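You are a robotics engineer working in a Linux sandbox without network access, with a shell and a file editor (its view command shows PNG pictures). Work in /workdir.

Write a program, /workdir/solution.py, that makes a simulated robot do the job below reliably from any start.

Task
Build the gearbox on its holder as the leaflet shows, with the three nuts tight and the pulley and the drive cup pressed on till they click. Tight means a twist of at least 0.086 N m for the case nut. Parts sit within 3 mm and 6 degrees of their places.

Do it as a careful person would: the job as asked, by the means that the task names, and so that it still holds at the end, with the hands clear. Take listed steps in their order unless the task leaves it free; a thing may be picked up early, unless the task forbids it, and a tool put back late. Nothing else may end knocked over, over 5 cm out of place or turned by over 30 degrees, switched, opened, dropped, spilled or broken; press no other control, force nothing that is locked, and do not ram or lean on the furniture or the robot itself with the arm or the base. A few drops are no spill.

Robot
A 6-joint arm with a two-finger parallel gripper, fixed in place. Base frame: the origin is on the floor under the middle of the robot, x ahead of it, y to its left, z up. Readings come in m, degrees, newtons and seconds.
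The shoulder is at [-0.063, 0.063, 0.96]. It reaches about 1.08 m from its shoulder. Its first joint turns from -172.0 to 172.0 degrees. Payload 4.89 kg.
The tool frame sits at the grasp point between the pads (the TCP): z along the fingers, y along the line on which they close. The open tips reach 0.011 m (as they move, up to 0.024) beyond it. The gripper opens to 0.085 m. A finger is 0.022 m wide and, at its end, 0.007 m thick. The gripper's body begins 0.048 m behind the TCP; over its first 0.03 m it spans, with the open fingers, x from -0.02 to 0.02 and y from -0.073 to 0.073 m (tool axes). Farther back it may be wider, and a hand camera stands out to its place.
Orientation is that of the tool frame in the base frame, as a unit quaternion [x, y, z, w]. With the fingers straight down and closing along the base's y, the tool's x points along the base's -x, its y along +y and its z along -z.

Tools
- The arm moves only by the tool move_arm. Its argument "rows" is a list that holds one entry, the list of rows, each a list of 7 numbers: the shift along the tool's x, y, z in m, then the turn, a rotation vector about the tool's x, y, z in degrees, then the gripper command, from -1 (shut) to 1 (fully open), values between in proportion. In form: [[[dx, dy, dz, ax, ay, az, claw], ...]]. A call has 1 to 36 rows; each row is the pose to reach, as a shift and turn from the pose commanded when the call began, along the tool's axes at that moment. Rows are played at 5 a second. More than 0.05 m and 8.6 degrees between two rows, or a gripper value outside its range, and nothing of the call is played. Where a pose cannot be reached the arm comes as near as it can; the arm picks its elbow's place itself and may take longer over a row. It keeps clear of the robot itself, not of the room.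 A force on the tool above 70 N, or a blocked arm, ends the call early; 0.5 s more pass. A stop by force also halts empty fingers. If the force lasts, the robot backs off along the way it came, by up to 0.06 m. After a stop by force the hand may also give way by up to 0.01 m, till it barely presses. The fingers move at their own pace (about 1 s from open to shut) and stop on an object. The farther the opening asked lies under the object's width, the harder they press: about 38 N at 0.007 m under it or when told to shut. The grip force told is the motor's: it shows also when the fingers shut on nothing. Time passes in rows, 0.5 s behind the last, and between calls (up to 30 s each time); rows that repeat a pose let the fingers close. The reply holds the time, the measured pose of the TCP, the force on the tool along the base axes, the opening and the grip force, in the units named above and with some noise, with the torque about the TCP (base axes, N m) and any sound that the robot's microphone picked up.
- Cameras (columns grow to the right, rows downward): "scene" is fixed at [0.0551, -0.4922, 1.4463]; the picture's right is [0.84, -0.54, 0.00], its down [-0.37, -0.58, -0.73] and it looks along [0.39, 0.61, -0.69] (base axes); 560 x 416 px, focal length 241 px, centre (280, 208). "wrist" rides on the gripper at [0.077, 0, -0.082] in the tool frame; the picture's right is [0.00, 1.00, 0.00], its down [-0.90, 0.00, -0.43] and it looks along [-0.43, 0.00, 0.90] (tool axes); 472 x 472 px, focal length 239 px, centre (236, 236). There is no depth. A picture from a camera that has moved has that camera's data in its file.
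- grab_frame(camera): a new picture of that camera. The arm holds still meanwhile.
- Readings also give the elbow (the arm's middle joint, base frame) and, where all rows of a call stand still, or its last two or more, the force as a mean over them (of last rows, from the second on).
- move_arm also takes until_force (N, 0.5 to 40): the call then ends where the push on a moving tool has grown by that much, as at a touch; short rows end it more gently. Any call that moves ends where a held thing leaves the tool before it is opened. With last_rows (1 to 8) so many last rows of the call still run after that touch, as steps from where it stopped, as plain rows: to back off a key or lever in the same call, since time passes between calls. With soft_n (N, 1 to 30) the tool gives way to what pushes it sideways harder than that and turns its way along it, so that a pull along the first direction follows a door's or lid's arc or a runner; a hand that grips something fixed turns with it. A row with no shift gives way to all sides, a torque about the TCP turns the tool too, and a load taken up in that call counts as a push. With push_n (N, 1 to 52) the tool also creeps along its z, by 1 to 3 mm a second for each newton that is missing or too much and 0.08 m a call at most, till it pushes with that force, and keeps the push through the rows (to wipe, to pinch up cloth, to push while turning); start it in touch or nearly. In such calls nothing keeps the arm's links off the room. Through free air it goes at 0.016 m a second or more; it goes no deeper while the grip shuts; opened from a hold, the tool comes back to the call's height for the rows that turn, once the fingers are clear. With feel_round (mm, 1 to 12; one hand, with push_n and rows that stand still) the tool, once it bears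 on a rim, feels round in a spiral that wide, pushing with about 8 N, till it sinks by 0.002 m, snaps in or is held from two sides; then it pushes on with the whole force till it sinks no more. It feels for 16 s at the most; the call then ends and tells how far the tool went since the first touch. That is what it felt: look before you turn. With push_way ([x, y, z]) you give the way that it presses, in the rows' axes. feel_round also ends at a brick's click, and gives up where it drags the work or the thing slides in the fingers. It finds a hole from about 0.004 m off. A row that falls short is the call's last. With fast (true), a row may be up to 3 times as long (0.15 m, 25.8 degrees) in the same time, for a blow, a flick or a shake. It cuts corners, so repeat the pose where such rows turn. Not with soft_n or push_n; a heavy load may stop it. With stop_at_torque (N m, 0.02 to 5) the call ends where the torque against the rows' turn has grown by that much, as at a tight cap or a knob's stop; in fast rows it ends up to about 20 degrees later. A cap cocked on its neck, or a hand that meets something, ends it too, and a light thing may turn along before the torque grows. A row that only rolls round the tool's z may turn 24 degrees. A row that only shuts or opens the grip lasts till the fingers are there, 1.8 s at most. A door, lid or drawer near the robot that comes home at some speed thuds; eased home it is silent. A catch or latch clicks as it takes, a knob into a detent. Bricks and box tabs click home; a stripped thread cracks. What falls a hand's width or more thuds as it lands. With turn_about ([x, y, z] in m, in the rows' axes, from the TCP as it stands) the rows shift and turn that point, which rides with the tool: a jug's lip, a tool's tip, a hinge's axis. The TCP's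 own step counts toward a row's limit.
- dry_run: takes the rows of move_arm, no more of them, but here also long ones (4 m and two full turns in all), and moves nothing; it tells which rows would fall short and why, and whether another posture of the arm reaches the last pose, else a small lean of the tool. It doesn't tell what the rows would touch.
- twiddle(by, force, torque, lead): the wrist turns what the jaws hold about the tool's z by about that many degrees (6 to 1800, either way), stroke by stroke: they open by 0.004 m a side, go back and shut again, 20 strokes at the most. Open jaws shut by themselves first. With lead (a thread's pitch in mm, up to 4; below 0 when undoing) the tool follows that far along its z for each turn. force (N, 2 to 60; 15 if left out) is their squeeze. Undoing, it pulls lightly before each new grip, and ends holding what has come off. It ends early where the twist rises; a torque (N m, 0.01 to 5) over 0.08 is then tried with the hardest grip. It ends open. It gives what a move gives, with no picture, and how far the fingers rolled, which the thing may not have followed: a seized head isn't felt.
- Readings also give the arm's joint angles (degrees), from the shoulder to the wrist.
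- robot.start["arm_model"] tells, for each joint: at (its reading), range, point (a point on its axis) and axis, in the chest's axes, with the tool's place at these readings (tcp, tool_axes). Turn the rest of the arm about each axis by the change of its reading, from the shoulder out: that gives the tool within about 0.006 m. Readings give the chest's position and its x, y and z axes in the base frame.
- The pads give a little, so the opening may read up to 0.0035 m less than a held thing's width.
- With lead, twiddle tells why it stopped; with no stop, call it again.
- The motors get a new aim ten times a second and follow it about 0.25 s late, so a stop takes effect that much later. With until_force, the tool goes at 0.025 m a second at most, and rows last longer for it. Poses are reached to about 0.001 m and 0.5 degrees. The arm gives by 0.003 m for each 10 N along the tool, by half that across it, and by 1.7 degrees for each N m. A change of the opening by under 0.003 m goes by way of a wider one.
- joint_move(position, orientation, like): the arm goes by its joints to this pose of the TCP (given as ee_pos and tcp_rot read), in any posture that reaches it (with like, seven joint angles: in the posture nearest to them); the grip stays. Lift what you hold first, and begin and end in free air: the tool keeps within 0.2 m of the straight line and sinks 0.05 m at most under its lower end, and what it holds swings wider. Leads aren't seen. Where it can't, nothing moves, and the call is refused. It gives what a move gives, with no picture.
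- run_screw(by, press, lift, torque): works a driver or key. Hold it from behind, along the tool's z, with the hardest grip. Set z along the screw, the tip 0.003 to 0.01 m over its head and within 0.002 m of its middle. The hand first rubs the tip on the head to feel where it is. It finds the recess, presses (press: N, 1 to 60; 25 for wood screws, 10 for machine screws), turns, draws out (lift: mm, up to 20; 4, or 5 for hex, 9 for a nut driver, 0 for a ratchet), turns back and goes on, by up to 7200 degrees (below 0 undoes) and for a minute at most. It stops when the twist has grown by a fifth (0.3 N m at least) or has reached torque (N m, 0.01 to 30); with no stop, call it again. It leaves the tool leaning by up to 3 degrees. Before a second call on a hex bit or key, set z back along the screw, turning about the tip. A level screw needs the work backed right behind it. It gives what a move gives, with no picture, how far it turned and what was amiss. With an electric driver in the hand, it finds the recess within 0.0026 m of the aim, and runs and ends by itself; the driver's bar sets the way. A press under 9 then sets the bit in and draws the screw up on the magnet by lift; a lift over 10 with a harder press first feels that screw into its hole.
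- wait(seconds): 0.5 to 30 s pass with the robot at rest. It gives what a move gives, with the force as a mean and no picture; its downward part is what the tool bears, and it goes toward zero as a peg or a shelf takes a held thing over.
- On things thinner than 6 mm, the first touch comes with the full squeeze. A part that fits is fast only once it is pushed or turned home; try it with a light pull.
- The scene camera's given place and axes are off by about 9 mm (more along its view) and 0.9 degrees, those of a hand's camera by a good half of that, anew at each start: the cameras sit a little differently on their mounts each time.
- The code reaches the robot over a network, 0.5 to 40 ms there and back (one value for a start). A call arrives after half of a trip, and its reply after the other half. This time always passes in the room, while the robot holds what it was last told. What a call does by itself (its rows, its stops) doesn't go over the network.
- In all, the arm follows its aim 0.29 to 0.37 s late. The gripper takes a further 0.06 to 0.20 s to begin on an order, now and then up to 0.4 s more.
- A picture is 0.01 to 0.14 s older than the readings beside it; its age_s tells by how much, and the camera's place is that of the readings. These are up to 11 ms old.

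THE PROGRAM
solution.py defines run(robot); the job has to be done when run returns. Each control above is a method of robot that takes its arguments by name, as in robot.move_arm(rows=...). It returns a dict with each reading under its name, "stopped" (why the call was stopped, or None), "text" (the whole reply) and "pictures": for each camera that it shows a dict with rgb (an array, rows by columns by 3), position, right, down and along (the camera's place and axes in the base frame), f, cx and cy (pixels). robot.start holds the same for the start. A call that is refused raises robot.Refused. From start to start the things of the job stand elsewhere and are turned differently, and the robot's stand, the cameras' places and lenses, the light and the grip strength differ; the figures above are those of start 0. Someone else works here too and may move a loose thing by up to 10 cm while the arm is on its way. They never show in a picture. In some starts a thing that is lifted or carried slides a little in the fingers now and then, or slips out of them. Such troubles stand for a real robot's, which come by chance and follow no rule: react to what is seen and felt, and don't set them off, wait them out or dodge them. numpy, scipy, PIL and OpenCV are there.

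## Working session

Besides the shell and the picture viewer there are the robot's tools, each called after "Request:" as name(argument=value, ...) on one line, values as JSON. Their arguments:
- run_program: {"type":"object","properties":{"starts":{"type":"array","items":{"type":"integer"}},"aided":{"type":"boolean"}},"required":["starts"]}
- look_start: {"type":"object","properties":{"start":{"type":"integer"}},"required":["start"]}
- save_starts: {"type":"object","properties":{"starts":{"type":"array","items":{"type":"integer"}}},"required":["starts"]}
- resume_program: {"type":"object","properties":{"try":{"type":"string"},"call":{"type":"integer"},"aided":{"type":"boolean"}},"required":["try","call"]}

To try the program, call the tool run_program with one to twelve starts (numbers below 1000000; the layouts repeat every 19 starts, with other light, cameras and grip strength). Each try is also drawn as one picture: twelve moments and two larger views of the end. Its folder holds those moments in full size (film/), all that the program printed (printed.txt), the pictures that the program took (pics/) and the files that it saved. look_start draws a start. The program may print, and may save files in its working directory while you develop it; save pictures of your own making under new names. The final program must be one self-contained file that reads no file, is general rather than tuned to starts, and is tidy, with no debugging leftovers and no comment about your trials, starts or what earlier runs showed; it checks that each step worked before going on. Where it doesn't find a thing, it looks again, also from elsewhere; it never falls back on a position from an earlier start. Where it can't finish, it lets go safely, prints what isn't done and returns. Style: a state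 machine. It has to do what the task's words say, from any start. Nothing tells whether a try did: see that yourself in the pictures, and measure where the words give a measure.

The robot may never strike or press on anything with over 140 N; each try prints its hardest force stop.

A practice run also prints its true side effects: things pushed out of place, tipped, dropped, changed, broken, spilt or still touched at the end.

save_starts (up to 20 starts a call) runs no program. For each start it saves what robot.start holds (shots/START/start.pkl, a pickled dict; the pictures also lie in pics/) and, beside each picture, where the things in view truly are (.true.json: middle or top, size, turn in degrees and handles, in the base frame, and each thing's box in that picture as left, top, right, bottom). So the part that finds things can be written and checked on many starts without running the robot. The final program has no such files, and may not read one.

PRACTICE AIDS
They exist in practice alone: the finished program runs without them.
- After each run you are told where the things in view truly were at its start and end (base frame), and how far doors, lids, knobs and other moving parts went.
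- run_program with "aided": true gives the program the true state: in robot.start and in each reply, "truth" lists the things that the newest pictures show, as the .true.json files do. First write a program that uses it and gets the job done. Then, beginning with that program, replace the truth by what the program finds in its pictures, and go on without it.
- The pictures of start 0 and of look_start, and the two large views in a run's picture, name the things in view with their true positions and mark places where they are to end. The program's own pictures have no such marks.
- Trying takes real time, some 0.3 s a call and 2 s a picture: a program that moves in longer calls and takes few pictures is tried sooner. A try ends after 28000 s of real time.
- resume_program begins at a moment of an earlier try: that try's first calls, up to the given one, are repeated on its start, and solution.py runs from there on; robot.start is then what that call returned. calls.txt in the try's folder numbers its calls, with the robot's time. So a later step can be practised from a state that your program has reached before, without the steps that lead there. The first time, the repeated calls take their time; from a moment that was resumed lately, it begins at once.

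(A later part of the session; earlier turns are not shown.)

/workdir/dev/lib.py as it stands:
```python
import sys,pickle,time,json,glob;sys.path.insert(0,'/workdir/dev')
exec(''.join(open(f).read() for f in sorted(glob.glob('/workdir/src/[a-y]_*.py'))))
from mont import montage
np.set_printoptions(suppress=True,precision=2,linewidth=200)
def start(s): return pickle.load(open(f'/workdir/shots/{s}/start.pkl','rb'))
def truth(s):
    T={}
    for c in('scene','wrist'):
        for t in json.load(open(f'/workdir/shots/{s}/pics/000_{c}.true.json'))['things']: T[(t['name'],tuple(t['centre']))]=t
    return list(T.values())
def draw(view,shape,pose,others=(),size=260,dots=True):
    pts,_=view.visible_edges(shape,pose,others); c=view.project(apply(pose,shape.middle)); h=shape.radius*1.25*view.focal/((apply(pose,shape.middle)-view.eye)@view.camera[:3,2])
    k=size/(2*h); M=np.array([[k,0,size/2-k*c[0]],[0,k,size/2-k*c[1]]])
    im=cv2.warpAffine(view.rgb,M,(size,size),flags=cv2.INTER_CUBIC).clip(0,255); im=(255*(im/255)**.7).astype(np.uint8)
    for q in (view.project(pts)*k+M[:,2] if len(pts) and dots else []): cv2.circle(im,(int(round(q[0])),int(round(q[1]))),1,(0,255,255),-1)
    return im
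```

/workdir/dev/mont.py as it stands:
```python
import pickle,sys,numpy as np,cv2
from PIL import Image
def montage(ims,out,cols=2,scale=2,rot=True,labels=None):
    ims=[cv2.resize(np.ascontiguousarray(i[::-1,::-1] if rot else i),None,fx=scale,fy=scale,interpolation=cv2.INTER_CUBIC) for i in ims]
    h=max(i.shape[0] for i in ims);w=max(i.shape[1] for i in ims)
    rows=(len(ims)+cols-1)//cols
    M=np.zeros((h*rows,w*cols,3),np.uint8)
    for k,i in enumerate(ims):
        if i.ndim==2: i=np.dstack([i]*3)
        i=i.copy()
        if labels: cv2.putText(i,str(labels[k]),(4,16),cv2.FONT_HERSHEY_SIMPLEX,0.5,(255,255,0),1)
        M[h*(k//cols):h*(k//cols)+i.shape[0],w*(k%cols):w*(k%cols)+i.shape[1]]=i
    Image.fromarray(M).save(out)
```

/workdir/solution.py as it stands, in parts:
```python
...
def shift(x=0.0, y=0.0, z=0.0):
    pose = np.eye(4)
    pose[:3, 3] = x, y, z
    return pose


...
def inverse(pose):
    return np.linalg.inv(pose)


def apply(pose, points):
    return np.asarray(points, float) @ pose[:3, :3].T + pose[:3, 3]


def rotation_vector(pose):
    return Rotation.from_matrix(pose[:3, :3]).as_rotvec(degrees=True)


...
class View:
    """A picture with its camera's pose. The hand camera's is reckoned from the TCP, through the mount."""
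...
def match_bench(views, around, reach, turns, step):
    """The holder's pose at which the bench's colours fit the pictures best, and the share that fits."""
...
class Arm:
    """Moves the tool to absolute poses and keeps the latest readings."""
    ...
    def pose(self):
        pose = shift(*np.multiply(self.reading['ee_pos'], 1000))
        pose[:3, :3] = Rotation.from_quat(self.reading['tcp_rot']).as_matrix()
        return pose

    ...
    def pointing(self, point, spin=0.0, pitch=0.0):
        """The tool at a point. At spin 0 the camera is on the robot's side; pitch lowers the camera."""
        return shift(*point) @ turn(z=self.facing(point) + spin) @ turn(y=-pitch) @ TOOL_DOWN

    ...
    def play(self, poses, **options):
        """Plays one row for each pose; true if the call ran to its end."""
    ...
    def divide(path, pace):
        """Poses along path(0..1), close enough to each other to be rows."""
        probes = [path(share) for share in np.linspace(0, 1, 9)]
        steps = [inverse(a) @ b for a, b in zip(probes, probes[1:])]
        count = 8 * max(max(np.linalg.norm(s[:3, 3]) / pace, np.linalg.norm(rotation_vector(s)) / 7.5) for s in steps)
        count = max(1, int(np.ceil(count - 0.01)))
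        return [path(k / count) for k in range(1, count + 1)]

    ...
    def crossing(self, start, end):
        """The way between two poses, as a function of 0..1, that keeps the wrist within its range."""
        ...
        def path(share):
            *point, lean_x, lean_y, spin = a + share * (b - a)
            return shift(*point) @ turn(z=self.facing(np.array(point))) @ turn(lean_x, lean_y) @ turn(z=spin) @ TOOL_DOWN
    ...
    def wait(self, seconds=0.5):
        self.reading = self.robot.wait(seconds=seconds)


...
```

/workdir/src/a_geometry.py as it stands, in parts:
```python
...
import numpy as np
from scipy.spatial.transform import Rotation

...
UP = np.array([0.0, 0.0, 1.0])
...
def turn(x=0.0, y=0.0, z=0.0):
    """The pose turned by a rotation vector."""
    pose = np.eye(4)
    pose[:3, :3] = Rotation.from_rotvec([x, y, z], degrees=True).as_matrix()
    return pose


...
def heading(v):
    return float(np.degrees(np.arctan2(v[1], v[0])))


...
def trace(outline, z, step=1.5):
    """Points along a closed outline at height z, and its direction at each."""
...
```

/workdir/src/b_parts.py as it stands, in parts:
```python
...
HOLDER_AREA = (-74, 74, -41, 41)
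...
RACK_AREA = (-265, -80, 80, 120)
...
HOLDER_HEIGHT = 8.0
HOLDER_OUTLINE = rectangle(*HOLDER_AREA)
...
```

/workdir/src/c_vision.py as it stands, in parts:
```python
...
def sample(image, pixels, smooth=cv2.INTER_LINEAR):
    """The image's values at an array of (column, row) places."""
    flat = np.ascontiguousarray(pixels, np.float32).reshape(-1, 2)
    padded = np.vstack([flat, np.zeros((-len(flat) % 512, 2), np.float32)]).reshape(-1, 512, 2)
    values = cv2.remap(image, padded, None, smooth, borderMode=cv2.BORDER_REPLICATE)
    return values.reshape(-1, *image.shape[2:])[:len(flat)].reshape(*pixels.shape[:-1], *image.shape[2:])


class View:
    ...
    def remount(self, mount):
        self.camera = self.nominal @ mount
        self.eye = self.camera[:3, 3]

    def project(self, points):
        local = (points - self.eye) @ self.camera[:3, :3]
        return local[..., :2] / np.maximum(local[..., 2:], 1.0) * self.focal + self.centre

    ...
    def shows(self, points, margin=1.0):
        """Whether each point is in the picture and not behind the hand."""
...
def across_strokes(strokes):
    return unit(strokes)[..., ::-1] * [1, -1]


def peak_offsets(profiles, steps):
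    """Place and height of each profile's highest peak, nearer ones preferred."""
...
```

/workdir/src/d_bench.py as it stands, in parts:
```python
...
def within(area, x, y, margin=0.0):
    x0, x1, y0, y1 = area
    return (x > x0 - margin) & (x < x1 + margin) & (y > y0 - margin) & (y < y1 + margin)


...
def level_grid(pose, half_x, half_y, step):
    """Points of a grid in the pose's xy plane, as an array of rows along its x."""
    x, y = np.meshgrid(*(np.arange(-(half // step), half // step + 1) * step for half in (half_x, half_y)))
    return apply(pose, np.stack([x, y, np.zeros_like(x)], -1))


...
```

```bash
cd /workdir && cat > dev/settle.py <<'E'

def run(robot):
    arm=Arm(robot); np.set_printoptions(suppress=True,precision=1)
    arm.take=lambda r:(setattr(arm,'reading',r),r)[1]
    V=[View(robot.start['pictures']['scene'])]
    B,sc=match_bench(V,shift(0,0,750),1100,np.arange(0,360,6),20)
    for k,(p,spin,pace) in enumerate([((0,0,200),0,45),((-200,-100,150),0,45),((200,50,120),60,45),((-100,0,120),-70,45),((100,0,120),0,20),((100,0,100),0,10),((105,0,100),0,10),((105,3,100),0,10),((105,3,99),0,10),((106,3,99),0,10)]):
        T=arm.pointing(apply(B,p),spin); t=arm.reading['time']
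        r=arm.divide(arm.crossing(arm.aim,T),pace); arm.play(r+[T])
        out=[len(r),round(arm.reading['time']-t,1)]
        for i in range(4):
            out+=[arm.pose[:3,3]-T[:3,3]]; 
            if i in(0,3): out+=['r',round(np.linalg.norm(rotation_vector(inverse(T)@arm.pose)),2)]
            arm.wait(.5)
        print(*out)
E
cat src/[a-y]_*.py dev/settle.py > solution.py
```

```text
(no output)
```

Request:
run_program(starts=[5,11,15])

```text
start 5: the program ran to its end; ended at 62 s after 50 calls; force stops 0; side effects: none; picture: runs/012_start5/film.png
truly, at the start (base frame, m): lower gear case middle [0.55, 0.498, 0.762], turned 94.0 degrees; upper gear case middle [0.447, 0.198, 0.752], turned -138.0 degrees; large ball bearing middle [0.698, 0.325, 0.745], turned 42.0 degrees; differential gear middle [0.543, 0.352, 0.773], turned 47.0 degrees; large bearing carrier middle [0.417, 0.098, 0.746], turned -61.0 degrees; idler gear middle [0.398, 0.475, 0.756], turned 117.0 degrees; small bearing carrier middle [0.578, 0.146, 0.748], turned 125.0 degrees; small ball bearing middle [0.53, 0.35, 0.745], turned 73.0 degrees; top shaft middle [0.579, 0.282, 0.773], turned 45.0 degrees; small bearing carrier middle [0.646, 0.188, 0.748], turned -100.0 degrees; case nut middle [0.637, 0.112, 0.75], turned 109.0 degrees; belt pulley middle [0.693, 0.247, 0.748], turned 88.0 degrees; drive cup middle [0.513, 0.105, 0.755], turned -13.0 degrees; stripped gear middle [0.598, -0.145, 0.759], turned -90.0 degrees; foam wheel middle [0.583, -0.31, 0.826], turned -90.0 degrees; new gear middle [0.583, -0.31, 0.796], turned -90.0 degrees
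truly, at the end (base frame, m): lower gear case middle [0.55, 0.498, 0.762], turned 94.0 degrees; upper gear case middle [0.447, 0.198, 0.752], turned -138.0 degrees; differential gear middle [0.543, 0.352, 0.773], turned 47.0 degrees; large bearing carrier middle [0.417, 0.098, 0.746], turned -61.0 degrees; idler gear middle [0.398, 0.475, 0.756], turned 117.0 degrees; small bearing carrier middle [0.578, 0.146, 0.748], turned 125.0 degrees; small ball bearing middle [0.53, 0.35, 0.745], turned 73.0 degrees; top shaft middle [0.579, 0.282, 0.773], turned 45.0 degrees; small bearing carrier middle [0.646, 0.188, 0.748], turned -100.0 degrees; case nut middle [0.637, 0.112, 0.75], turned 109.0 degrees; belt pulley middle [0.693, 0.247, 0.748], turned 88.0 degrees; drive cup middle [0.513, 0.105, 0.755], turned -13.0 degrees; leaflet middle [0.896, 0.318, 0.873], turned -91.0 degrees; stripped gear middle [0.598, -0.145, 0.759], turned -90.0 degrees
7 3.8 [-3.1  0.5 -2.1] r 0.16 [-3.   0.1 -2. ] [-2.9  0.1 -2. ] [-2.9  0.1 -2. ] r 0.02
6 2.2 [-1.4  0.3 -0.9] r 0.41 [-1.2  0.2 -0.8] [-1.2  0.2 -0.8] [-1.2  0.2 -0.8] r 0.29
10 3.0 [-2.1 -0.3 -1. ] r 0.17 [-2.1 -0.1 -0.9] [-2.1  0.  -0.9] [-2.1  0.  -0.9] r 0.17
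14 3.6 [-0.4 -0.5 -0.3] r 0.13 [-0.3 -0.7 -0.2] [-0.3 -0.7 -0.2] [-0.3 -0.7 -0.2] r 0.17
10 2.9 [-1.   0.4 -0.6] r 0.26 [-1.   0.6 -0.7] [-1.   0.6 -0.6] [-1.   0.6 -0.6] r 0.16
2 1.3 [-0.3  0.4  0.4] r 0.26 [-0.3  0.4  0.4] [-0.3  0.4  0.4] [-0.3  0.4  0.4] r 0.16
1 1.0 [ 0.2  0.1 -0.4] r 0.26 [ 0.1  0.1 -0.3] [ 0.2  0.1 -0.3] [ 0.2  0.1 -0.3] r 0.17
1 1.1 [ 0.3 -1.1 -0.4] r 0.27 [ 0.2 -1.  -0.4] [ 0.2 -1.  -0.4] [ 0.2 -1.  -0.4] r 0.18
1 1.0 [ 0.5 -0.1 -0.3] r 0.27 [ 0.5 -0.1 -0.3] [ 0.5 -0.1 -0.3] [ 0.5 -0.1 -0.3] r 0.18
1 1.0 [ 0.   0.1 -0.4] r 0.25 [ 0.   0.1 -0.4] [ 0.   0.1 -0.4] [ 0.   0.1 -0.4] r 0.25

start 11: the program ran to its end; ended at 63 s after 50 calls; force stops 0; side effects: none; picture: runs/012_start11/film.png
truly, at the start (base frame, m): lower gear case middle [0.444, -0.428, 0.762], turned -16.0 degrees; upper gear case middle [0.252, -0.733, 0.753], turned 133.0 degrees; large ball bearing middle [0.369, -0.722, 0.745], turned -59.0 degrees; differential gear middle [0.38, -0.641, 0.773], turned 79.0 degrees; large bearing carrier middle [0.364, -0.826, 0.748], turned 86.0 degrees; idler gear middle [0.621, -0.496, 0.758], turned 122.0 degrees; small bearing carrier middle [0.309, -0.471, 0.746], turned -150.0 degrees; top shaft middle [0.537, -0.683, 0.765], turned -18.0 degrees; small bearing carrier middle [0.421, -0.848, 0.748], turned 157.0 degrees; case nut middle [0.348, -0.88, 0.75], turned -123.0 degrees; case nut middle [0.306, -0.834, 0.75], turned 162.0 degrees; case nut middle [0.329, -0.687, 0.75], turned 80.0 degrees; belt pulley middle [0.446, -0.718, 0.748], turned 83.0 degrees; drive cup middle [0.182, -0.498, 0.753], turned -110.0 degrees; foam wheel middle [-0.019, -1.056, 0.826], turned -135.0 degrees;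 new gear middle [-0.019, -1.056, 0.796], turned -135.0 degrees
truly, at the end (base frame, m): lower gear case middle [0.444, -0.428, 0.762], turned -16.0 degrees; upper gear case middle [0.252, -0.733, 0.753], turned 133.0 degrees; large ball bearing middle [0.369, -0.722, 0.745], turned -59.0 degrees; differential gear middle [0.38, -0.641, 0.773], turned 79.0 degrees; large bearing carrier middle [0.364, -0.826, 0.748], turned 86.0 degrees; idler gear middle [0.621, -0.496, 0.758], turned 122.0 degrees; small bearing carrier middle [0.309, -0.471, 0.746], turned -150.0 degrees; top shaft middle [0.537, -0.683, 0.765], turned -18.0 degrees; small bearing carrier middle [0.421, -0.848, 0.748], turned 157.0 degrees; case nut middle [0.348, -0.88, 0.75], turned -123.0 degrees; case nut middle [0.306, -0.834, 0.75], turned 162.0 degrees; case nut middle [0.329, -0.687, 0.75], turned 80.0 degrees; belt pulley middle [0.446, -0.718, 0.748], turned 83.0 degrees; drive cup middle [0.182, -0.498, 0.753], turned -110.0 degrees; leaflet middle [0.622, -0.841, 0.873], turned -135.0 degrees; stripped gear middle [0.108, -0.95, 0.759], turned -135.0 degrees
13 5.0 [ 2.  -0.7 -0.5] r 0.4 [ 1.6 -0.9 -0.5] [ 1.6 -0.9 -0.5] [ 1.6 -0.9 -0.5] r 0.34
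6 2.1 [ 0.1 -0.8 -0.4] r 0.33 [-0.1 -1.1 -0.4] [-0.  -1.1 -0.4] [-0.1 -1.1 -0.4] r 0.27
10 2.8 [-1.6 -2.2 -0.4] r 0.3 [-1.3 -2.  -0.2] [-1.3 -2.  -0.2] [-1.4 -2.  -0.2] r 0.28
16 4.2 [ 1.6 -1.1 -0.8] r 0.32 [ 1.6 -1.1 -1.1] [ 1.6 -1.1 -1.1] [ 1.6 -1.1 -1.1] r 0.32
10 2.8 [-0.8  1.8 -0.5] r 0.31 [-0.5  1.9 -0.3] [-0.5  1.9 -0.4] [-0.5  1.9 -0.4] r 0.31
2 1.2 [-1.5  0.7  0.6] r 0.31 [-1.4  0.8  0.7] [-1.4  0.8  0.6] [-1.4  0.8  0.6] r 0.31
1 1.0 [-1.  -0.5  0.3] r 0.26 [-0.9 -0.5  0.4] [-0.9 -0.5  0.4] [-0.9 -0.5  0.4] r 0.26
1 1.0 [-0.2 -0.9 -0.6] r 0.29 [-0.3 -0.9 -0.6] [-0.3 -0.9 -0.6] [-0.3 -0.9 -0.6] r 0.29
1 1.0 [-0.6 -1.8 -0.6] r 0.29 [-0.6 -1.8 -0.5] [-0.6 -1.8 -0.5] [-0.6 -1.8 -0.5] r 0.29
1 1.0 [-0.6 -1.9 -0.5] r 0.27 [-0.6 -1.9 -0.5] [-0.6 -1.9 -0.5] [-0.6 -1.9 -0.5] r 0.27

start 15: the program ran to its end; ended at 63 s after 50 calls; force stops 0; side effects: none; picture: runs/012_start15/film.png
truly, at the start (base frame, m): lower gear case middle [0.617, -0.018, 0.762], turned -160.0 degrees; upper gear case middle [0.865, 0.113, 0.753], turned -136.0 degrees; large ball bearing middle [0.512, 0.191, 0.745], turned 82.0 degrees; differential gear middle [0.723, 0.436, 0.763], turned -157.0 degrees; large bearing carrier middle [0.915, -0.122, 0.748], turned -75.0 degrees; small ball bearing middle [0.538, 0.031, 0.743], turned -36.0 degrees; idler gear middle [0.541, 0.264, 0.758], turned -139.0 degrees; small bearing carrier middle [0.703, 0.176, 0.748], turned 171.0 degrees; small ball bearing middle [0.825, 0.155, 0.745], turned 60.0 degrees; top shaft middle [0.921, -0.033, 0.765], turned 137.0 degrees; small bearing carrier middle [0.941, 0.073, 0.748], turned -84.0 degrees; case nut middle [0.55, 0.326, 0.748], turned 42.0 degrees; case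 nut middle [0.623, 0.14, 0.75], turned 38.0 degrees; case nut middle [0.728, -0.149, 0.748], turned 69.0 degrees; belt pulley middle [0.812, -0.077, 0.748], turned 94.0 degrees; drive cup middle [0.87, -0.062, 0.755], turned 10.0 degrees
truly, at the end (base frame, m): lower gear case middle [0.617, -0.018, 0.762], turned -160.0 degrees; upper gear case middle [0.865, 0.113, 0.753], turned -136.0 degrees; differential gear middle [0.723, 0.436, 0.763], turned -157.0 degrees; large bearing carrier middle [0.915, -0.122, 0.748], turned -75.0 degrees; idler gear middle [0.541, 0.264, 0.758], turned -139.0 degrees; small ball bearing middle [0.825, 0.155, 0.745], turned 60.0 degrees; top shaft middle [0.921, -0.033, 0.765], turned 137.0 degrees; case nut middle [0.728, -0.149, 0.748], turned 69.0 degrees; belt pulley middle [0.812, -0.077, 0.748], turned 94.0 degrees; drive cup middle [0.87, -0.062, 0.755], turned 10.0 degrees; leaflet middle [0.975, 0.282, 0.873], turned -45.0 degrees; stripped gear middle [1.091, -0.245, 0.759], turned -45.0 degrees
6 3.7 [-1.1  1.2  2.5] r 0.38 [-1.1  1.1  2.8] [-1.1  1.1  2.7] [-1.1  1.1  2.8] r 0.4
6 2.2 [-3.2 -1.4  3.7] r 0.26 [-3.1 -1.6  3.7] [-3.1 -1.6  3.7] [-3.1 -1.6  3.7] r 0.26
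10 2.9 [-1.5  1.2 -2.4] r 0.27 [-1.6  1.3 -2.6] [-1.6  1.3 -2.7] [-1.6  1.3 -2.7] r 0.28
17 4.3 [0.8 0.5 0.6] r 0.24 [-0.2  0.5  0.3] [-0.2  0.4  0.4] [-0.2  0.4  0.4] r 0.24
10 3.0 [ 3.  -0.4 -0.4] r 0.17 [ 3.  -0.2 -0.3] [ 3.  -0.2 -0.4] [ 3.  -0.2 -0.4] r 0.17
2 1.3 [2.3 0.4 0.5] r 0.17 [2.3 0.3 0.7] [2.3 0.3 0.7] [2.3 0.3 0.7] r 0.17
1 1.2 [1.4 0.3 0.7] r 0.24 [1.4 0.3 0.8] [1.4 0.4 0.8] [1.5 0.4 0.8] r 0.24
1 1.1 [ 1.3 -0.3  0.7] r 0.16 [ 1.3 -0.3  0.7] [ 1.3 -0.3  0.7] [ 1.3 -0.3  0.7] r 0.16
1 1.1 [1.5 0.5 0.7] r 0.16 [1.5 0.4 0.7] [1.5 0.4 0.7] [1.5 0.4 0.7] r 0.16
1 1.1 [0.4 0.4 0.7] r 0.17 [0.4 0.4 0.7] [0.4 0.5 0.7] [0.4 0.5 0.7] r 0.17
```

```bash
cd /workdir && cat > dev/settle.py <<'E'

def run(robot):
    arm=Arm(robot); np.set_printoptions(suppress=True,precision=1,linewidth=300)
    arm.take=lambda r:(setattr(arm,'reading',r),r)[1]
    V=[View(robot.start['pictures']['scene'])]
    B,sc=match_bench(V,shift(0,0,750),1100,np.arange(0,360,6),20)
    err=lambda: arm.pose[:3,3]-T[:3,3]
    for mode in ('hold1','hold5','ease','trim'):
      print(mode)
      for k,(p,spin) in enumerate([((0,0,200),0),((-200,-100,150),0),((200,50,120),60),((-100,0,120),-70)]):
        T=arm.pointing(apply(B,p),spin); path=arm.crossing(arm.aim,T)
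        r=arm.divide(path,45)
        if mode=='ease':
            n=len(r); r=r[:-1]+[path(1-f/n) for f in(.45,.18,.06,.02)]+[T]
        arm.play(r+[T]); out=[err()]
        for i in range(5):
            if mode=='trim': arm.play([shift(*(-.7*err()))@arm.aim])
            else: arm.play([T]*(5 if mode=='hold5' else 1))
            out+=[err()]
        print(*out)
E
cat src/[a-y]_*.py dev/settle.py > solution.py
```

```text
(no output)
```

Request:
run_program(starts=[11,15], aided=true)

```text
start 11: the program ran to its end; ended at 134 s after 96 calls; force stops 0; side effects: none; picture: runs/013_start11/film.png
truly, at the start (base frame, m): lower gear case middle [0.444, -0.428, 0.762], turned -16.0 degrees; upper gear case middle [0.252, -0.733, 0.753], turned 133.0 degrees; large ball bearing middle [0.369, -0.722, 0.745], turned -59.0 degrees; differential gear middle [0.38, -0.641, 0.773], turned 79.0 degrees; large bearing carrier middle [0.364, -0.826, 0.748], turned 86.0 degrees; idler gear middle [0.621, -0.496, 0.758], turned 122.0 degrees; small bearing carrier middle [0.309, -0.471, 0.746], turned -150.0 degrees; top shaft middle [0.537, -0.683, 0.765], turned -18.0 degrees; small bearing carrier middle [0.421, -0.848, 0.748], turned 157.0 degrees; case nut middle [0.348, -0.88, 0.75], turned -123.0 degrees; case nut middle [0.306, -0.834, 0.75], turned 162.0 degrees; case nut middle [0.329, -0.687, 0.75], turned 80.0 degrees; belt pulley middle [0.446, -0.718, 0.748], turned 83.0 degrees; drive cup middle [0.182, -0.498, 0.753], turned -110.0 degrees; foam wheel middle [-0.019, -1.056, 0.826], turned -135.0 degrees; new gear middle [-0.019, -1.056, 0.796], turned -135.0 degrees
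truly, at the end (base frame, m): lower gear case middle [0.444, -0.428, 0.762], turned -16.0 degrees; upper gear case middle [0.252, -0.733, 0.753], turned 133.0 degrees; large ball bearing middle [0.369, -0.722, 0.745], turned -59.0 degrees; differential gear middle [0.38, -0.641, 0.773], turned 79.0 degrees; large bearing carrier middle [0.364, -0.826, 0.748], turned 86.0 degrees; idler gear middle [0.621, -0.496, 0.758], turned 122.0 degrees; small bearing carrier middle [0.309, -0.471, 0.746], turned -150.0 degrees; top shaft middle [0.537, -0.683, 0.765], turned -18.0 degrees; small bearing carrier middle [0.421, -0.848, 0.748], turned 157.0 degrees; case nut middle [0.348, -0.88, 0.75], turned -123.0 degrees; case nut middle [0.329, -0.687, 0.75], turned 80.0 degrees; belt pulley middle [0.446, -0.718, 0.748], turned 83.0 degrees; drive cup middle [0.182, -0.498, 0.753], turned -110.0 degrees; leaflet middle [0.622, -0.841, 0.873], turned -135.0 degrees; thumb nut middle [0.705, -0.272, 0.75], turned -135.0 degrees; lap transponder middle [0.752, -0.307, 0.749], turned -135.0 degrees
hold1
[ 2.  -0.7 -0.6] [ 1.6 -0.9 -0.5] [ 1.6 -0.9 -0.5] [ 1.6 -0.9 -0.5] [ 1.6 -0.9 -0.5] [ 1.6 -0.9 -0.5]
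[1.7 1.7 0.6] [1.6 1.6 0.6] [1.6 1.6 0.6] [1.6 1.6 0.6] [1.6 1.6 0.6] [1.6 1.6 0.7]
[-0.8  3.4 -0.1] [-0.6  3.4 -1. ] [-0.6  3.5 -0.9] [-0.6  3.5 -0.9] [-0.6  3.5 -0.9] [-0.6  3.5 -0.9]
[-0.1  1.  -1.1] [-0.2  0.8 -1.1] [-0.2  0.8 -1.1] [-0.2  0.8 -1.1] [-0.2  0.8 -1.1] [-0.2  0.8 -1.1]
hold5
[ 0.2 -0.3  0. ] [ 0.3 -0.2 -0.1] [ 0.3 -0.3 -0.1] [ 0.3 -0.2 -0.1] [ 0.3 -0.2 -0.1] [ 0.3 -0.3 -0.1]
[-1.3 -2.1 -2.1] [-1.3 -2.  -2. ] [-1.3 -2.  -2. ] [-1.3 -2.  -2. ] [-1.2 -2.  -2. ] [-1.2 -2.  -2. ]
[-0.9 -0.5  0. ] [-0.8 -0.8 -0.2] [-0.8 -0.8 -0.3] [-0.9 -0.8 -0.3] [-0.8 -0.8 -0.3] [-0.8 -0.8 -0.3]
[ 0.8 -2.8 -1. ] [ 0.7 -3.  -1. ] [ 0.7 -3.  -1. ] [ 0.7 -3.  -1. ] [ 0.7 -3.  -1. ] [ 0.7 -3.  -1. ]
ease
[ 0.2  0.2 -0.2] [ 0.2  0.3 -0.2] [ 0.2  0.3 -0.2] [ 0.2  0.3 -0.2] [ 0.2  0.3 -0.2] [ 0.2  0.3 -0.2]
[ 0.6 -0.7  0.5] [ 0.6 -0.7  0.5] [ 0.6 -0.7  0.5] [ 0.6 -0.7  0.5] [ 0.6 -0.7  0.5] [ 0.6 -0.7  0.5]
[-0.2  0.8 -0.4] [-0.2  0.8 -0.4] [-0.2  0.8 -0.4] [-0.2  0.8 -0.4] [-0.2  0.8 -0.4] [-0.2  0.8 -0.4]
[ 0.3 -1.1 -0.6] [ 0.3 -1.1 -0.6] [ 0.3 -1.1 -0.6] [ 0.3 -1.1 -0.6] [ 0.3 -1.1 -0.6] [ 0.3 -1.1 -0.6]
trim
[-0.3 -0.4 -0.7] [-0.2 -0.3  0.4] [ 0.1  0.6 -0.6] [-0.2 -0.2  0.3] [-0.1  0.4  0.4] [-0.1  0.5  0.4]
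[-3.  -1.8  1.3] [0.4 0.1 0.5] [ 0.6  1.1 -0.4] [ 0.6  0.1 -0.7] [0.4 1.3 0.7] [ 0.4  0.3 -0.7]
[0.6 0.9 2.2] [-0.1 -0.4 -1. ] [-0.  -0.4 -0.9] [-0.2 -0.3  0. ] [0.1 0.8 0.2] [ 0.2 -0.3  0.1]
[-0.7 -0.  -0.2] [-0.7 -0.1 -0.3] [ 0.1 -0.4 -0.2] [-0.  -0.5 -0.2] [ 0.3  0.9 -0.3] [ 1.2 -0.5  0.9]

start 15: the program ran to its end; ended at 142 s after 96 calls; force stops 0; side effects: none; picture: runs/013_start15/film.png
truly, at the start (base frame, m): lower gear case middle [0.617, -0.018, 0.762], turned -160.0 degrees; upper gear case middle [0.865, 0.113, 0.753], turned -136.0 degrees; large ball bearing middle [0.512, 0.191, 0.745], turned 82.0 degrees; differential gear middle [0.723, 0.436, 0.763], turned -157.0 degrees; large bearing carrier middle [0.915, -0.122, 0.748], turned -75.0 degrees; small ball bearing middle [0.538, 0.031, 0.743], turned -36.0 degrees; idler gear middle [0.541, 0.264, 0.758], turned -139.0 degrees; small bearing carrier middle [0.703, 0.176, 0.748], turned 171.0 degrees; small ball bearing middle [0.825, 0.155, 0.745], turned 60.0 degrees; top shaft middle [0.921, -0.033, 0.765], turned 137.0 degrees; small bearing carrier middle [0.941, 0.073, 0.748], turned -84.0 degrees; case nut middle [0.55, 0.326, 0.748], turned 42.0 degrees; case nut middle [0.623, 0.14, 0.75], turned 38.0 degrees; case nut middle [0.728, -0.149, 0.748], turned 69.0 degrees; belt pulley middle [0.812, -0.077, 0.748], turned 94.0 degrees; drive cup middle [0.87, -0.062, 0.755], turned 10.0 degrees
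truly, at the end (base frame, m): lower gear case middle [0.617, -0.018, 0.762], turned -160.0 degrees; upper gear case middle [0.865, 0.113, 0.753], turned -136.0 degrees; large ball bearing middle [0.512, 0.191, 0.745], turned 82.0 degrees; differential gear middle [0.723, 0.436, 0.763], turned -157.0 degrees; large bearing carrier middle [0.915, -0.122, 0.748], turned -75.0 degrees; small ball bearing middle [0.538, 0.031, 0.743], turned -36.0 degrees; idler gear middle [0.541, 0.264, 0.758], turned -139.0 degrees; small bearing carrier middle [0.703, 0.176, 0.748], turned 171.0 degrees; small ball bearing middle [0.825, 0.155, 0.745], turned 60.0 degrees; top shaft middle [0.921, -0.033, 0.765], turned 137.0 degrees; small bearing carrier middle [0.941, 0.073, 0.748], turned -84.0 degrees; case nut middle [0.623, 0.14, 0.75], turned 38.0 degrees; belt pulley middle [0.812, -0.077, 0.748], turned 94.0 degrees; drive cup middle [0.87, -0.062, 0.755], turned 10.0 degrees; leaflet middle [0.975, 0.282, 0.873], turned -45.0 degrees; pod plate middle [0.362, 0.32, 0.755], turned -45.0 degrees
hold1
[-1.2  1.1  2.5] [-1.2  1.1  2.4] [-1.2  1.1  2.4] [-1.2  1.1  2.4] [-1.2  1.1  2.4] [-1.2  1.1  2.4]
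[-1.3  3.9  0.3] [-1.1  3.8  0.1] [-1.1  3.8  0.2] [-1.1  3.8  0.2] [-1.1  3.8  0.2] [-1.1  3.8  0.2]
[-0.4 -0.3 -2.2] [-0.4 -0.  -2. ] [-0.4 -0.  -2.1] [-0.4 -0.  -2.1] [-0.4 -0.  -2.1] [-0.4 -0.  -2.1]
[2.2 1.1 0.5] [2.2 0.8 0.4] [2.2 0.8 0.4] [2.2 0.8 0.4] [2.2 0.8 0.4] [2.2 0.8 0.4]
hold5
[-0.8  1.1 -0.3] [-0.8  1.  -0.1] [-0.8  1.  -0.1] [-0.8  1.   0. ] [-0.8  1.   0. ] [-0.8  1.   0. ]
[-1.7  3.   1.9] [-1.6  2.9  1.8] [-1.6  2.9  1.8] [-1.6  2.9  1.8] [-1.6  2.8  1.8] [-1.6  2.9  1.8]
[-2.5  1.1  0.3] [-2.6  1.4  0.3] [-2.6  1.4  0.3] [-2.6  1.4  0.3] [-2.6  1.4  0.3] [-2.6  1.4  0.3]
[-1.2  0.1 -0.1] [-1.1 -0.1 -0.1] [-1.1 -0.1 -0.1] [-1.1 -0.1 -0.1] [-1.1 -0.1 -0.1] [-1.1 -0.1 -0.1]
ease
[0.  0.5 0.5] [0.  0.5 0.6] [0.  0.5 0.6] [0.  0.5 0.6] [0.  0.5 0.6] [0.  0.5 0.6]
[-0.7  0.4 -1.3] [-0.7  0.3 -1.3] [-0.6  0.3 -1.3] [-0.7  0.3 -1.3] [-0.6  0.3 -1.3] [-0.7  0.3 -1.3]
[ 0.2 -0.4 -0.4] [ 0.2 -0.3 -0.2] [ 0.2 -0.4 -0.3] [ 0.2 -0.3 -0.3] [ 0.2 -0.3 -0.2] [ 0.2 -0.4 -0.3]
[ 0.  -0.   0.4] [ 0.  -0.   0.3] [ 0.  -0.1  0.3] [ 0.  -0.   0.3] [ 0.  -0.1  0.3] [ 0.  -0.   0.3]
trim
[ 0.6  2.3 -0.6] [-0.3  0.5 -0.4] [0.8 0.  0.4] [-0.4 -0.3  0.6] [-0.6 -0.5 -0.5] [-0.4 -1.5 -0.7]
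[2.2 3.1 0. ] [ 0.6 -0.5 -0.3] [-0.3 -0.  -0.4] [-0.3 -0.  -0.4] [-0.9 -0.7 -0.3] [-0.9 -0.7 -0.4]
[-2.2 -1.7 -1.8] [ 0.   1.  -0.7] [ 0.5 -0.7  1.4] [0.9 0.7 0.7] [ 0.6 -0.1 -0.3] [-0.3 -0.  -0.2]
[-0.2 -0.2  0.7] [0.4 0.7 0.5] [ 0.2  0.6 -0.6] [-0.1 -0.3 -0.5] [-0.1 -0.2 -0.5] [-0.4 -0.2  0.3]
```

```bash
cd /workdir && cat >> src/d_bench.py <<'E'

def holder_rim(view, holder):
    """The holder's upper rim, where it is seen against the mat: a step in greenness."""
    points, tangents = trace(HOLDER_OUTLINE, 0, 4)
    outward = np.cross(tangents, UP)
    kept = ((apply(inverse(holder), view.eye) - points) * outward).sum(1) < 3
    greenness = cv2.GaussianBlur(np.log((view.rgb[..., 1] + 8) / (view.rgb[..., 0] + 8)), (0, 0), 0.8)
    return points[kept], outward[kept], lambda pixels: np.gradient(sample(greenness, pixels, cv2.INTER_CUBIC), axis=1) / 0.004


def mat_grid(view, holder):
    """The mat's white lines, between their crossings."""
    x, y = (a.ravel() for a in np.meshgrid(np.arange(-260, 261, 20.0), np.arange(-80, 161, 20.0)))
    points = np.c_[np.r_[x, x + 10], np.r_[y + 10, y], np.full(2 * len(x), -HOLDER_HEIGHT)]
    across = np.repeat(np.eye(3)[:2], len(x), axis=0)
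    kept = ~within(HOLDER_AREA, *points.T[:2], 12) & ~within(RACK_AREA, *points.T[:2], 20)
    kept &= np.linalg.norm(apply(holder, points) - view.eye, axis=1) < 300
    red = np.log(cv2.GaussianBlur(view.rgb[..., 0], (0, 0), 0.7) + 8)
    ridges = red - cv2.GaussianBlur(red, (0, 0), 3)
    return points[kept], across[kept], lambda pixels: sample(ridges, pixels, cv2.INTER_CUBIC) / 0.03


def sight_marks(view, holder, marks, reach):
    """Finds the marks in the picture: their points, and a pixel on each with the direction across it."""
    points, across, response = marks(view, holder)
    shown = view.shows(apply(holder, points), 6)
    points, across = points[shown], across[shown]
    if not len(points):
        return points, np.zeros((0, 2)), np.zeros((0, 2))
    pixels, strokes = view.strokes(apply(holder, points), np.cross(across, UP) @ holder[:3, :3].T)
    normals = across_strokes(strokes)
    normals *= np.sign(((view.project(apply(holder, points + across)) - pixels) * normals).sum(1, keepdims=True))
    steps = np.arange(-reach, reach + 0.01, 0.25)
    probes = pixels[:, None] + steps[:, None] * normals[:, None]
    offsets, heights = peak_offsets(sum(response(probes + k * strokes[:, None]) for k in (-3, -1, 1, 3)) / 4, steps)
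    found = heights > 1
    return points[found], (pixels + offsets[:, None] * normals)[found], normals[found]


def calibrate(holder_views, mat_views, mount, holder, reaches):
    """Adjusts the hand camera's mount and the holder's pose to the pictures.

    Returns both, and the share of the holder's rim that lies where it should.
    """
    for reach in reaches:
        for view in holder_views + mat_views:
            view.remount(mount)
        sightings = [(view, True, *sight_marks(view, holder, holder_rim, reach)) for view in holder_views]
        sightings += [(view, False, *sight_marks(view, holder, mat_grid, reach)) for view in mat_views]

        def adjusted(change):
            return (mount @ shift(*change[:3]) @ turn(*change[3:6]),
                    holder @ shift(*change[6:8]) @ turn(z=change[8]), holder @ shift(*change[9:11]) @ turn(z=change[11]))

        def misses(change):
            new_mount, new_holder, new_mat = adjusted(change)
            found = []
            for view, on_holder, points, pixels, normals in sightings:
                view.remount(new_mount)
                found.append(((view.project(apply(new_holder if on_holder else new_mat, points)) - pixels) * normals).sum(1))
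            return np.concatenate(found + [change * np.tile([0.02, 0.02, 0.02, 0.5, 0.5, 0.5], 2)])

        result = least_squares(misses, np.zeros(12), loss='cauchy', f_scale=max(reach / 6, 0.3), xtol=1e-4)
        mount, holder, _ = adjusted(result.x)
    for view in holder_views + mat_views:
        view.remount(mount)
    on_rim = result.fun[:sum(len(points) for _, on_holder, points, _, _ in sightings if on_holder)]
    expected = sum(view.shows(apply(holder, holder_rim(view, holder)[0]), 6).sum() for view in holder_views)
    return mount, holder, float((np.abs(on_rim) < 1).sum() / max(expected, 1)), result

E
sed -i 's/^from scipy.spatial.transform import Rotation/from scipy.optimize import least_squares\nfrom scipy.spatial.transform import Rotation/' src/a_geometry.py
cat > dev/t_cal.py <<'E'
exec(open('/workdir/dev/lib.py').read())
import os
for d in sys.argv[1:]:
    D=pickle.load(open(d+'/log.pkl','rb')); t=time.time()
    V=[View(l['pic'],D['mount'],l['tool'],l['gap']) for l in D['log']]; C=[v for v,l in zip(V,D['log']) if l['tag']=='cal']
    m,h,ok,r=calibrate(C,[],D['mount'],D['B'],(28,14,6,3))
    def show(): print('  ',m[:3,3],rotation_vector(m),h[:3,3],round(heading(h[:3,0]),2),round(ok,2),'mat',r.x[9:]-r.x[6:9],len(r.fun),np.median(abs(r.fun)).round(3),round(time.time()-t,1))
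    print(d); show()
    m,h,ok,r=calibrate(C,C,m,h,(4,2)); show()
    m,h,ok,r=calibrate(C,V,m,h,(4,2,1.5)); show()
    pickle.dump((m,h),open(d+'/cal.pkl','wb'))
E
python dev/t_cal.py runs/011_*
```

```text
runs/011_start0
   [  -3.59  -35.03 -110.63] [ 0.49  1.08 -2.49] [583.1  310.14 750.  ] -87.3 0.97 mat [ 0.04  0.   -0.05] 582 0.348 0.7
   [  -4.52  -36.87 -113.94] [-0.28  1.38 -2.6 ] [583.94 309.36 750.  ] -87.25 0.53 mat [-0.55 -1.01  0.05] 1510 0.131 1.3
   [  -2.68  -36.95 -113.99] [-0.27  0.15 -0.08] [583.81 309.41 750.  ] -90.02 0.56 mat [-0.56 -0.96  0.01] 2596 0.135 3.2
runs/011_start11
   [  -1.5   -30.96 -106.75] [ 1.14  1.76 -3.74] [ 418.95 -617.79  750.  ] -130.81 0.98 mat [-0.04  0.01 -0.36] 582 0.307 0.7
   [  -1.23  -33.41 -109.57] [ 0.22  1.59 -3.54] [ 418.76 -616.9   750.  ] -131.04 0.55 mat [ 0.66  0.33 -0.12] 1631 0.21 1.4
   [  -1.31  -33.26 -109.65] [ 0.26  1.62 -3.62] [ 418.77 -616.74  750.  ] -130.9 0.56 mat [ 0.76  0.48 -0.15] 1642 0.183 3.1
runs/011_start13
   [   3.98  -31.84 -112.95] [ 1.02 -0.84  0.9 ] [683.45 360.22 750.  ] -90.92 0.95 mat [ 0.05 -0.03 -0.11] 582 0.343 0.6
   [   3.83  -34.15 -116.36] [ 0.15 -0.73  0.86] [682.45 359.61 750.  ] -90.83 0.53 mat [-0.4   0.65 -0.15] 1593 0.13 1.2
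   [   3.24  -34.1  -116.46] [ 0.17 -0.32  0.01] [682.32 359.4  750.  ] -89.89 0.54 mat [-0.46  0.74 -0.12] 2672 0.116 2.8
runs/011_start15
   [   5.02  -33.18 -115.89] [ 0.63  1.13 -2.45] [758.63  65.93 750.  ] -42.25 0.97 mat [ 0.03  0.03 -0.44] 582 0.37 0.6
   [   5.77  -33.87 -119.25] [ 0.14  0.62 -1.28] [758.57  64.71 750.  ] -43.51 0.53 mat [-0.59  0.81 -0.15] 1454 0.123 1.0
   [   6.75  -33.63 -119.21] [ 0.16 -0.   -0.07] [758.57  64.58 750.  ] -44.87 0.57 mat [-0.64  0.86 -0.14] 2467 0.119 2.6
runs/011_start2
   [  -0.13  -31.01 -114.23] [ 0.79 -0.3  -0.53] [ 383.61 -689.74  750.  ] -89.72 0.98 mat [-0.01 -0.06 -0.29] 582 0.344 0.6
   [  -0.69  -32.44 -117.14] [ 0.2  -0.33  0.12] [ 384.18 -690.17  750.  ] -90.38 0.55 mat [-0.25 -0.95 -0.04] 1491 0.157 1.2
   [  -0.83  -32.34 -117.21] [ 0.22 -0.16 -0.29] [ 384.37 -690.34  750.  ] -89.9 0.54 mat [-0.36 -1.06 -0.08] 2440 0.138 2.6
runs/011_start5
   [   0.6   -32.27 -109.  ] [-0.28 -0.66  0.79] [582.84 310.22 750.  ] -90.41 0.91 mat [-0.01 -0.01 -0.03] 536 0.153 0.5
   [   0.88  -32.42 -109.58] [-0.35 -0.58  0.29] [582.94 310.24 750.  ] -89.98 0.9 mat [ 0.19 -0.28  0.01] 1566 0.122 0.9
   [   0.92  -32.4  -109.61] [-0.35 -0.6   0.31] [582.95 310.25 750.  ] -90.0 0.9 mat [ 0.19 -0.29  0.01] 3101 0.123 2.2
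```

```bash
cd /workdir && cat > dev/t_rim.py <<'E'
exec(open('/workdir/dev/lib.py').read())
ims=[]
for d in ('runs/011_start0','runs/011_start5','runs/011_start13'):
    D=pickle.load(open(d+'/log.pkl','rb')); m,h=pickle.load(open(d+'/cal.pkl','rb'))
    l=D['log'][3]; v=View(l['pic'],m,l['tool'],l['gap'])
    im=sample(v.rgb,v.project(level_grid(h,95,55,.3)),cv2.INTER_CUBIC)[::-1].clip(0,255).astype(np.uint8).copy(); ims.append(im)
    for side,P in (('+x',np.c_[np.arange(69,80,.5),np.full(22,10.),np.zeros(22)]),('-x',np.c_[-np.arange(69,80,.5),np.full(22,10.),np.zeros(22)])):
        c=sample(v.rgb,v.project(apply(h,P))); print(d,side); print(c[:,0].round()); print(c[:,1].round()); print((100*np.log((c[:,1]+8)/(c[:,0]+8))).round())
montage(ims,'/tmp/a.png',3,1,rot=False)
E
python dev/t_rim.py
```

```text
runs/011_start0 +x
[184. 184. 185. 186. 185. 185. 186. 182. 165. 133. 104.  85.  83.  88.  94.  96.  93.  90.  91.  92.  93.  94.]
[177. 178. 179. 179. 178. 178. 179. 176. 162. 135. 111.  98.  99. 107. 113. 116. 115. 114. 115. 116. 118. 120.]
[-4. -3. -4. -4. -4. -4. -4. -3. -2.  1.  6. 13. 17. 18. 17. 18. 20. 21. 22. 22. 22. 22.]
runs/011_start0 -x
[211. 210. 210. 210. 209. 209. 208. 209. 209. 206. 197. 181. 160. 141. 134. 132. 131. 127. 122. 118. 115. 116.]
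[204. 203. 203. 204. 203. 202. 201. 202. 202. 200. 194. 181. 165. 151. 150. 152. 155. 153. 149. 147. 147. 148.]
[-3. -3. -3. -3. -3. -3. -3. -3. -3. -3. -2.  0.  3.  7. 10. 14. 16. 18. 19. 21. 23. 23.]
runs/011_start5 +x
[134. 133. 128. 127. 127. 127. 121. 122. 126. 117.  72.  57.  54.  55.  53.  77.  75.  60.  62.  63.  65.  66.]
[136. 135. 130. 129. 129. 128. 122. 123. 128. 121.  78.  69.  71.  75.  73.  96.  94.  82.  85.  86.  88.  90.]
[ 1.  1.  1.  1.  1.  1.  1.  1.  2.  3.  7. 17. 24. 27. 28. 20. 22. 27. 28. 28. 28. 28.]
runs/011_start5 -x
[142. 142. 142. 143. 142. 141. 142. 143. 144. 139. 108.  64.  63.  71.  95.  93.  71.  70.  72.  72.  72.  73.]
[145. 145. 145. 145. 144. 143. 144. 145. 147. 145. 118.  79.  83.  93. 119. 118.  97.  96.  97.  98.  98.  99.]
[ 2.  2.  2.  2.  1.  1.  1.  1.  2.  4.  8. 20. 24. 25. 21. 22. 28. 28. 28. 28. 28. 28.]
runs/011_start13 +x
[175. 176. 177. 178. 179. 179. 182. 177. 160. 122.  93.  77.  76.  83.  93.  98.  92.  89.  89.  91.  93.  94.]
[163. 164. 166. 168. 168. 168. 171. 167. 153. 120.  97.  88.  91. 100. 110. 115. 110. 108. 109. 112. 115. 117.]
[-7. -6. -6. -6. -6. -6. -6. -5. -4. -2.  4. 11. 17. 17. 15. 15. 16. 18. 19. 19. 20. 21.]
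runs/011_start13 -x
[231. 231. 231. 231. 230. 230. 230. 230. 230. 227. 215. 191. 161. 133. 134. 138. 137. 131. 122. 120. 121. 121.]
[220. 220. 220. 220. 219. 219. 218. 219. 219. 217. 207. 188. 163. 141. 148. 157. 159. 155. 149. 148. 149. 150.]
[-5. -5. -5. -5. -5. -5. -5. -5. -5. -5. -3. -1.  2.  6.  9. 12. 14. 16. 18. 19. 20. 21.]
```

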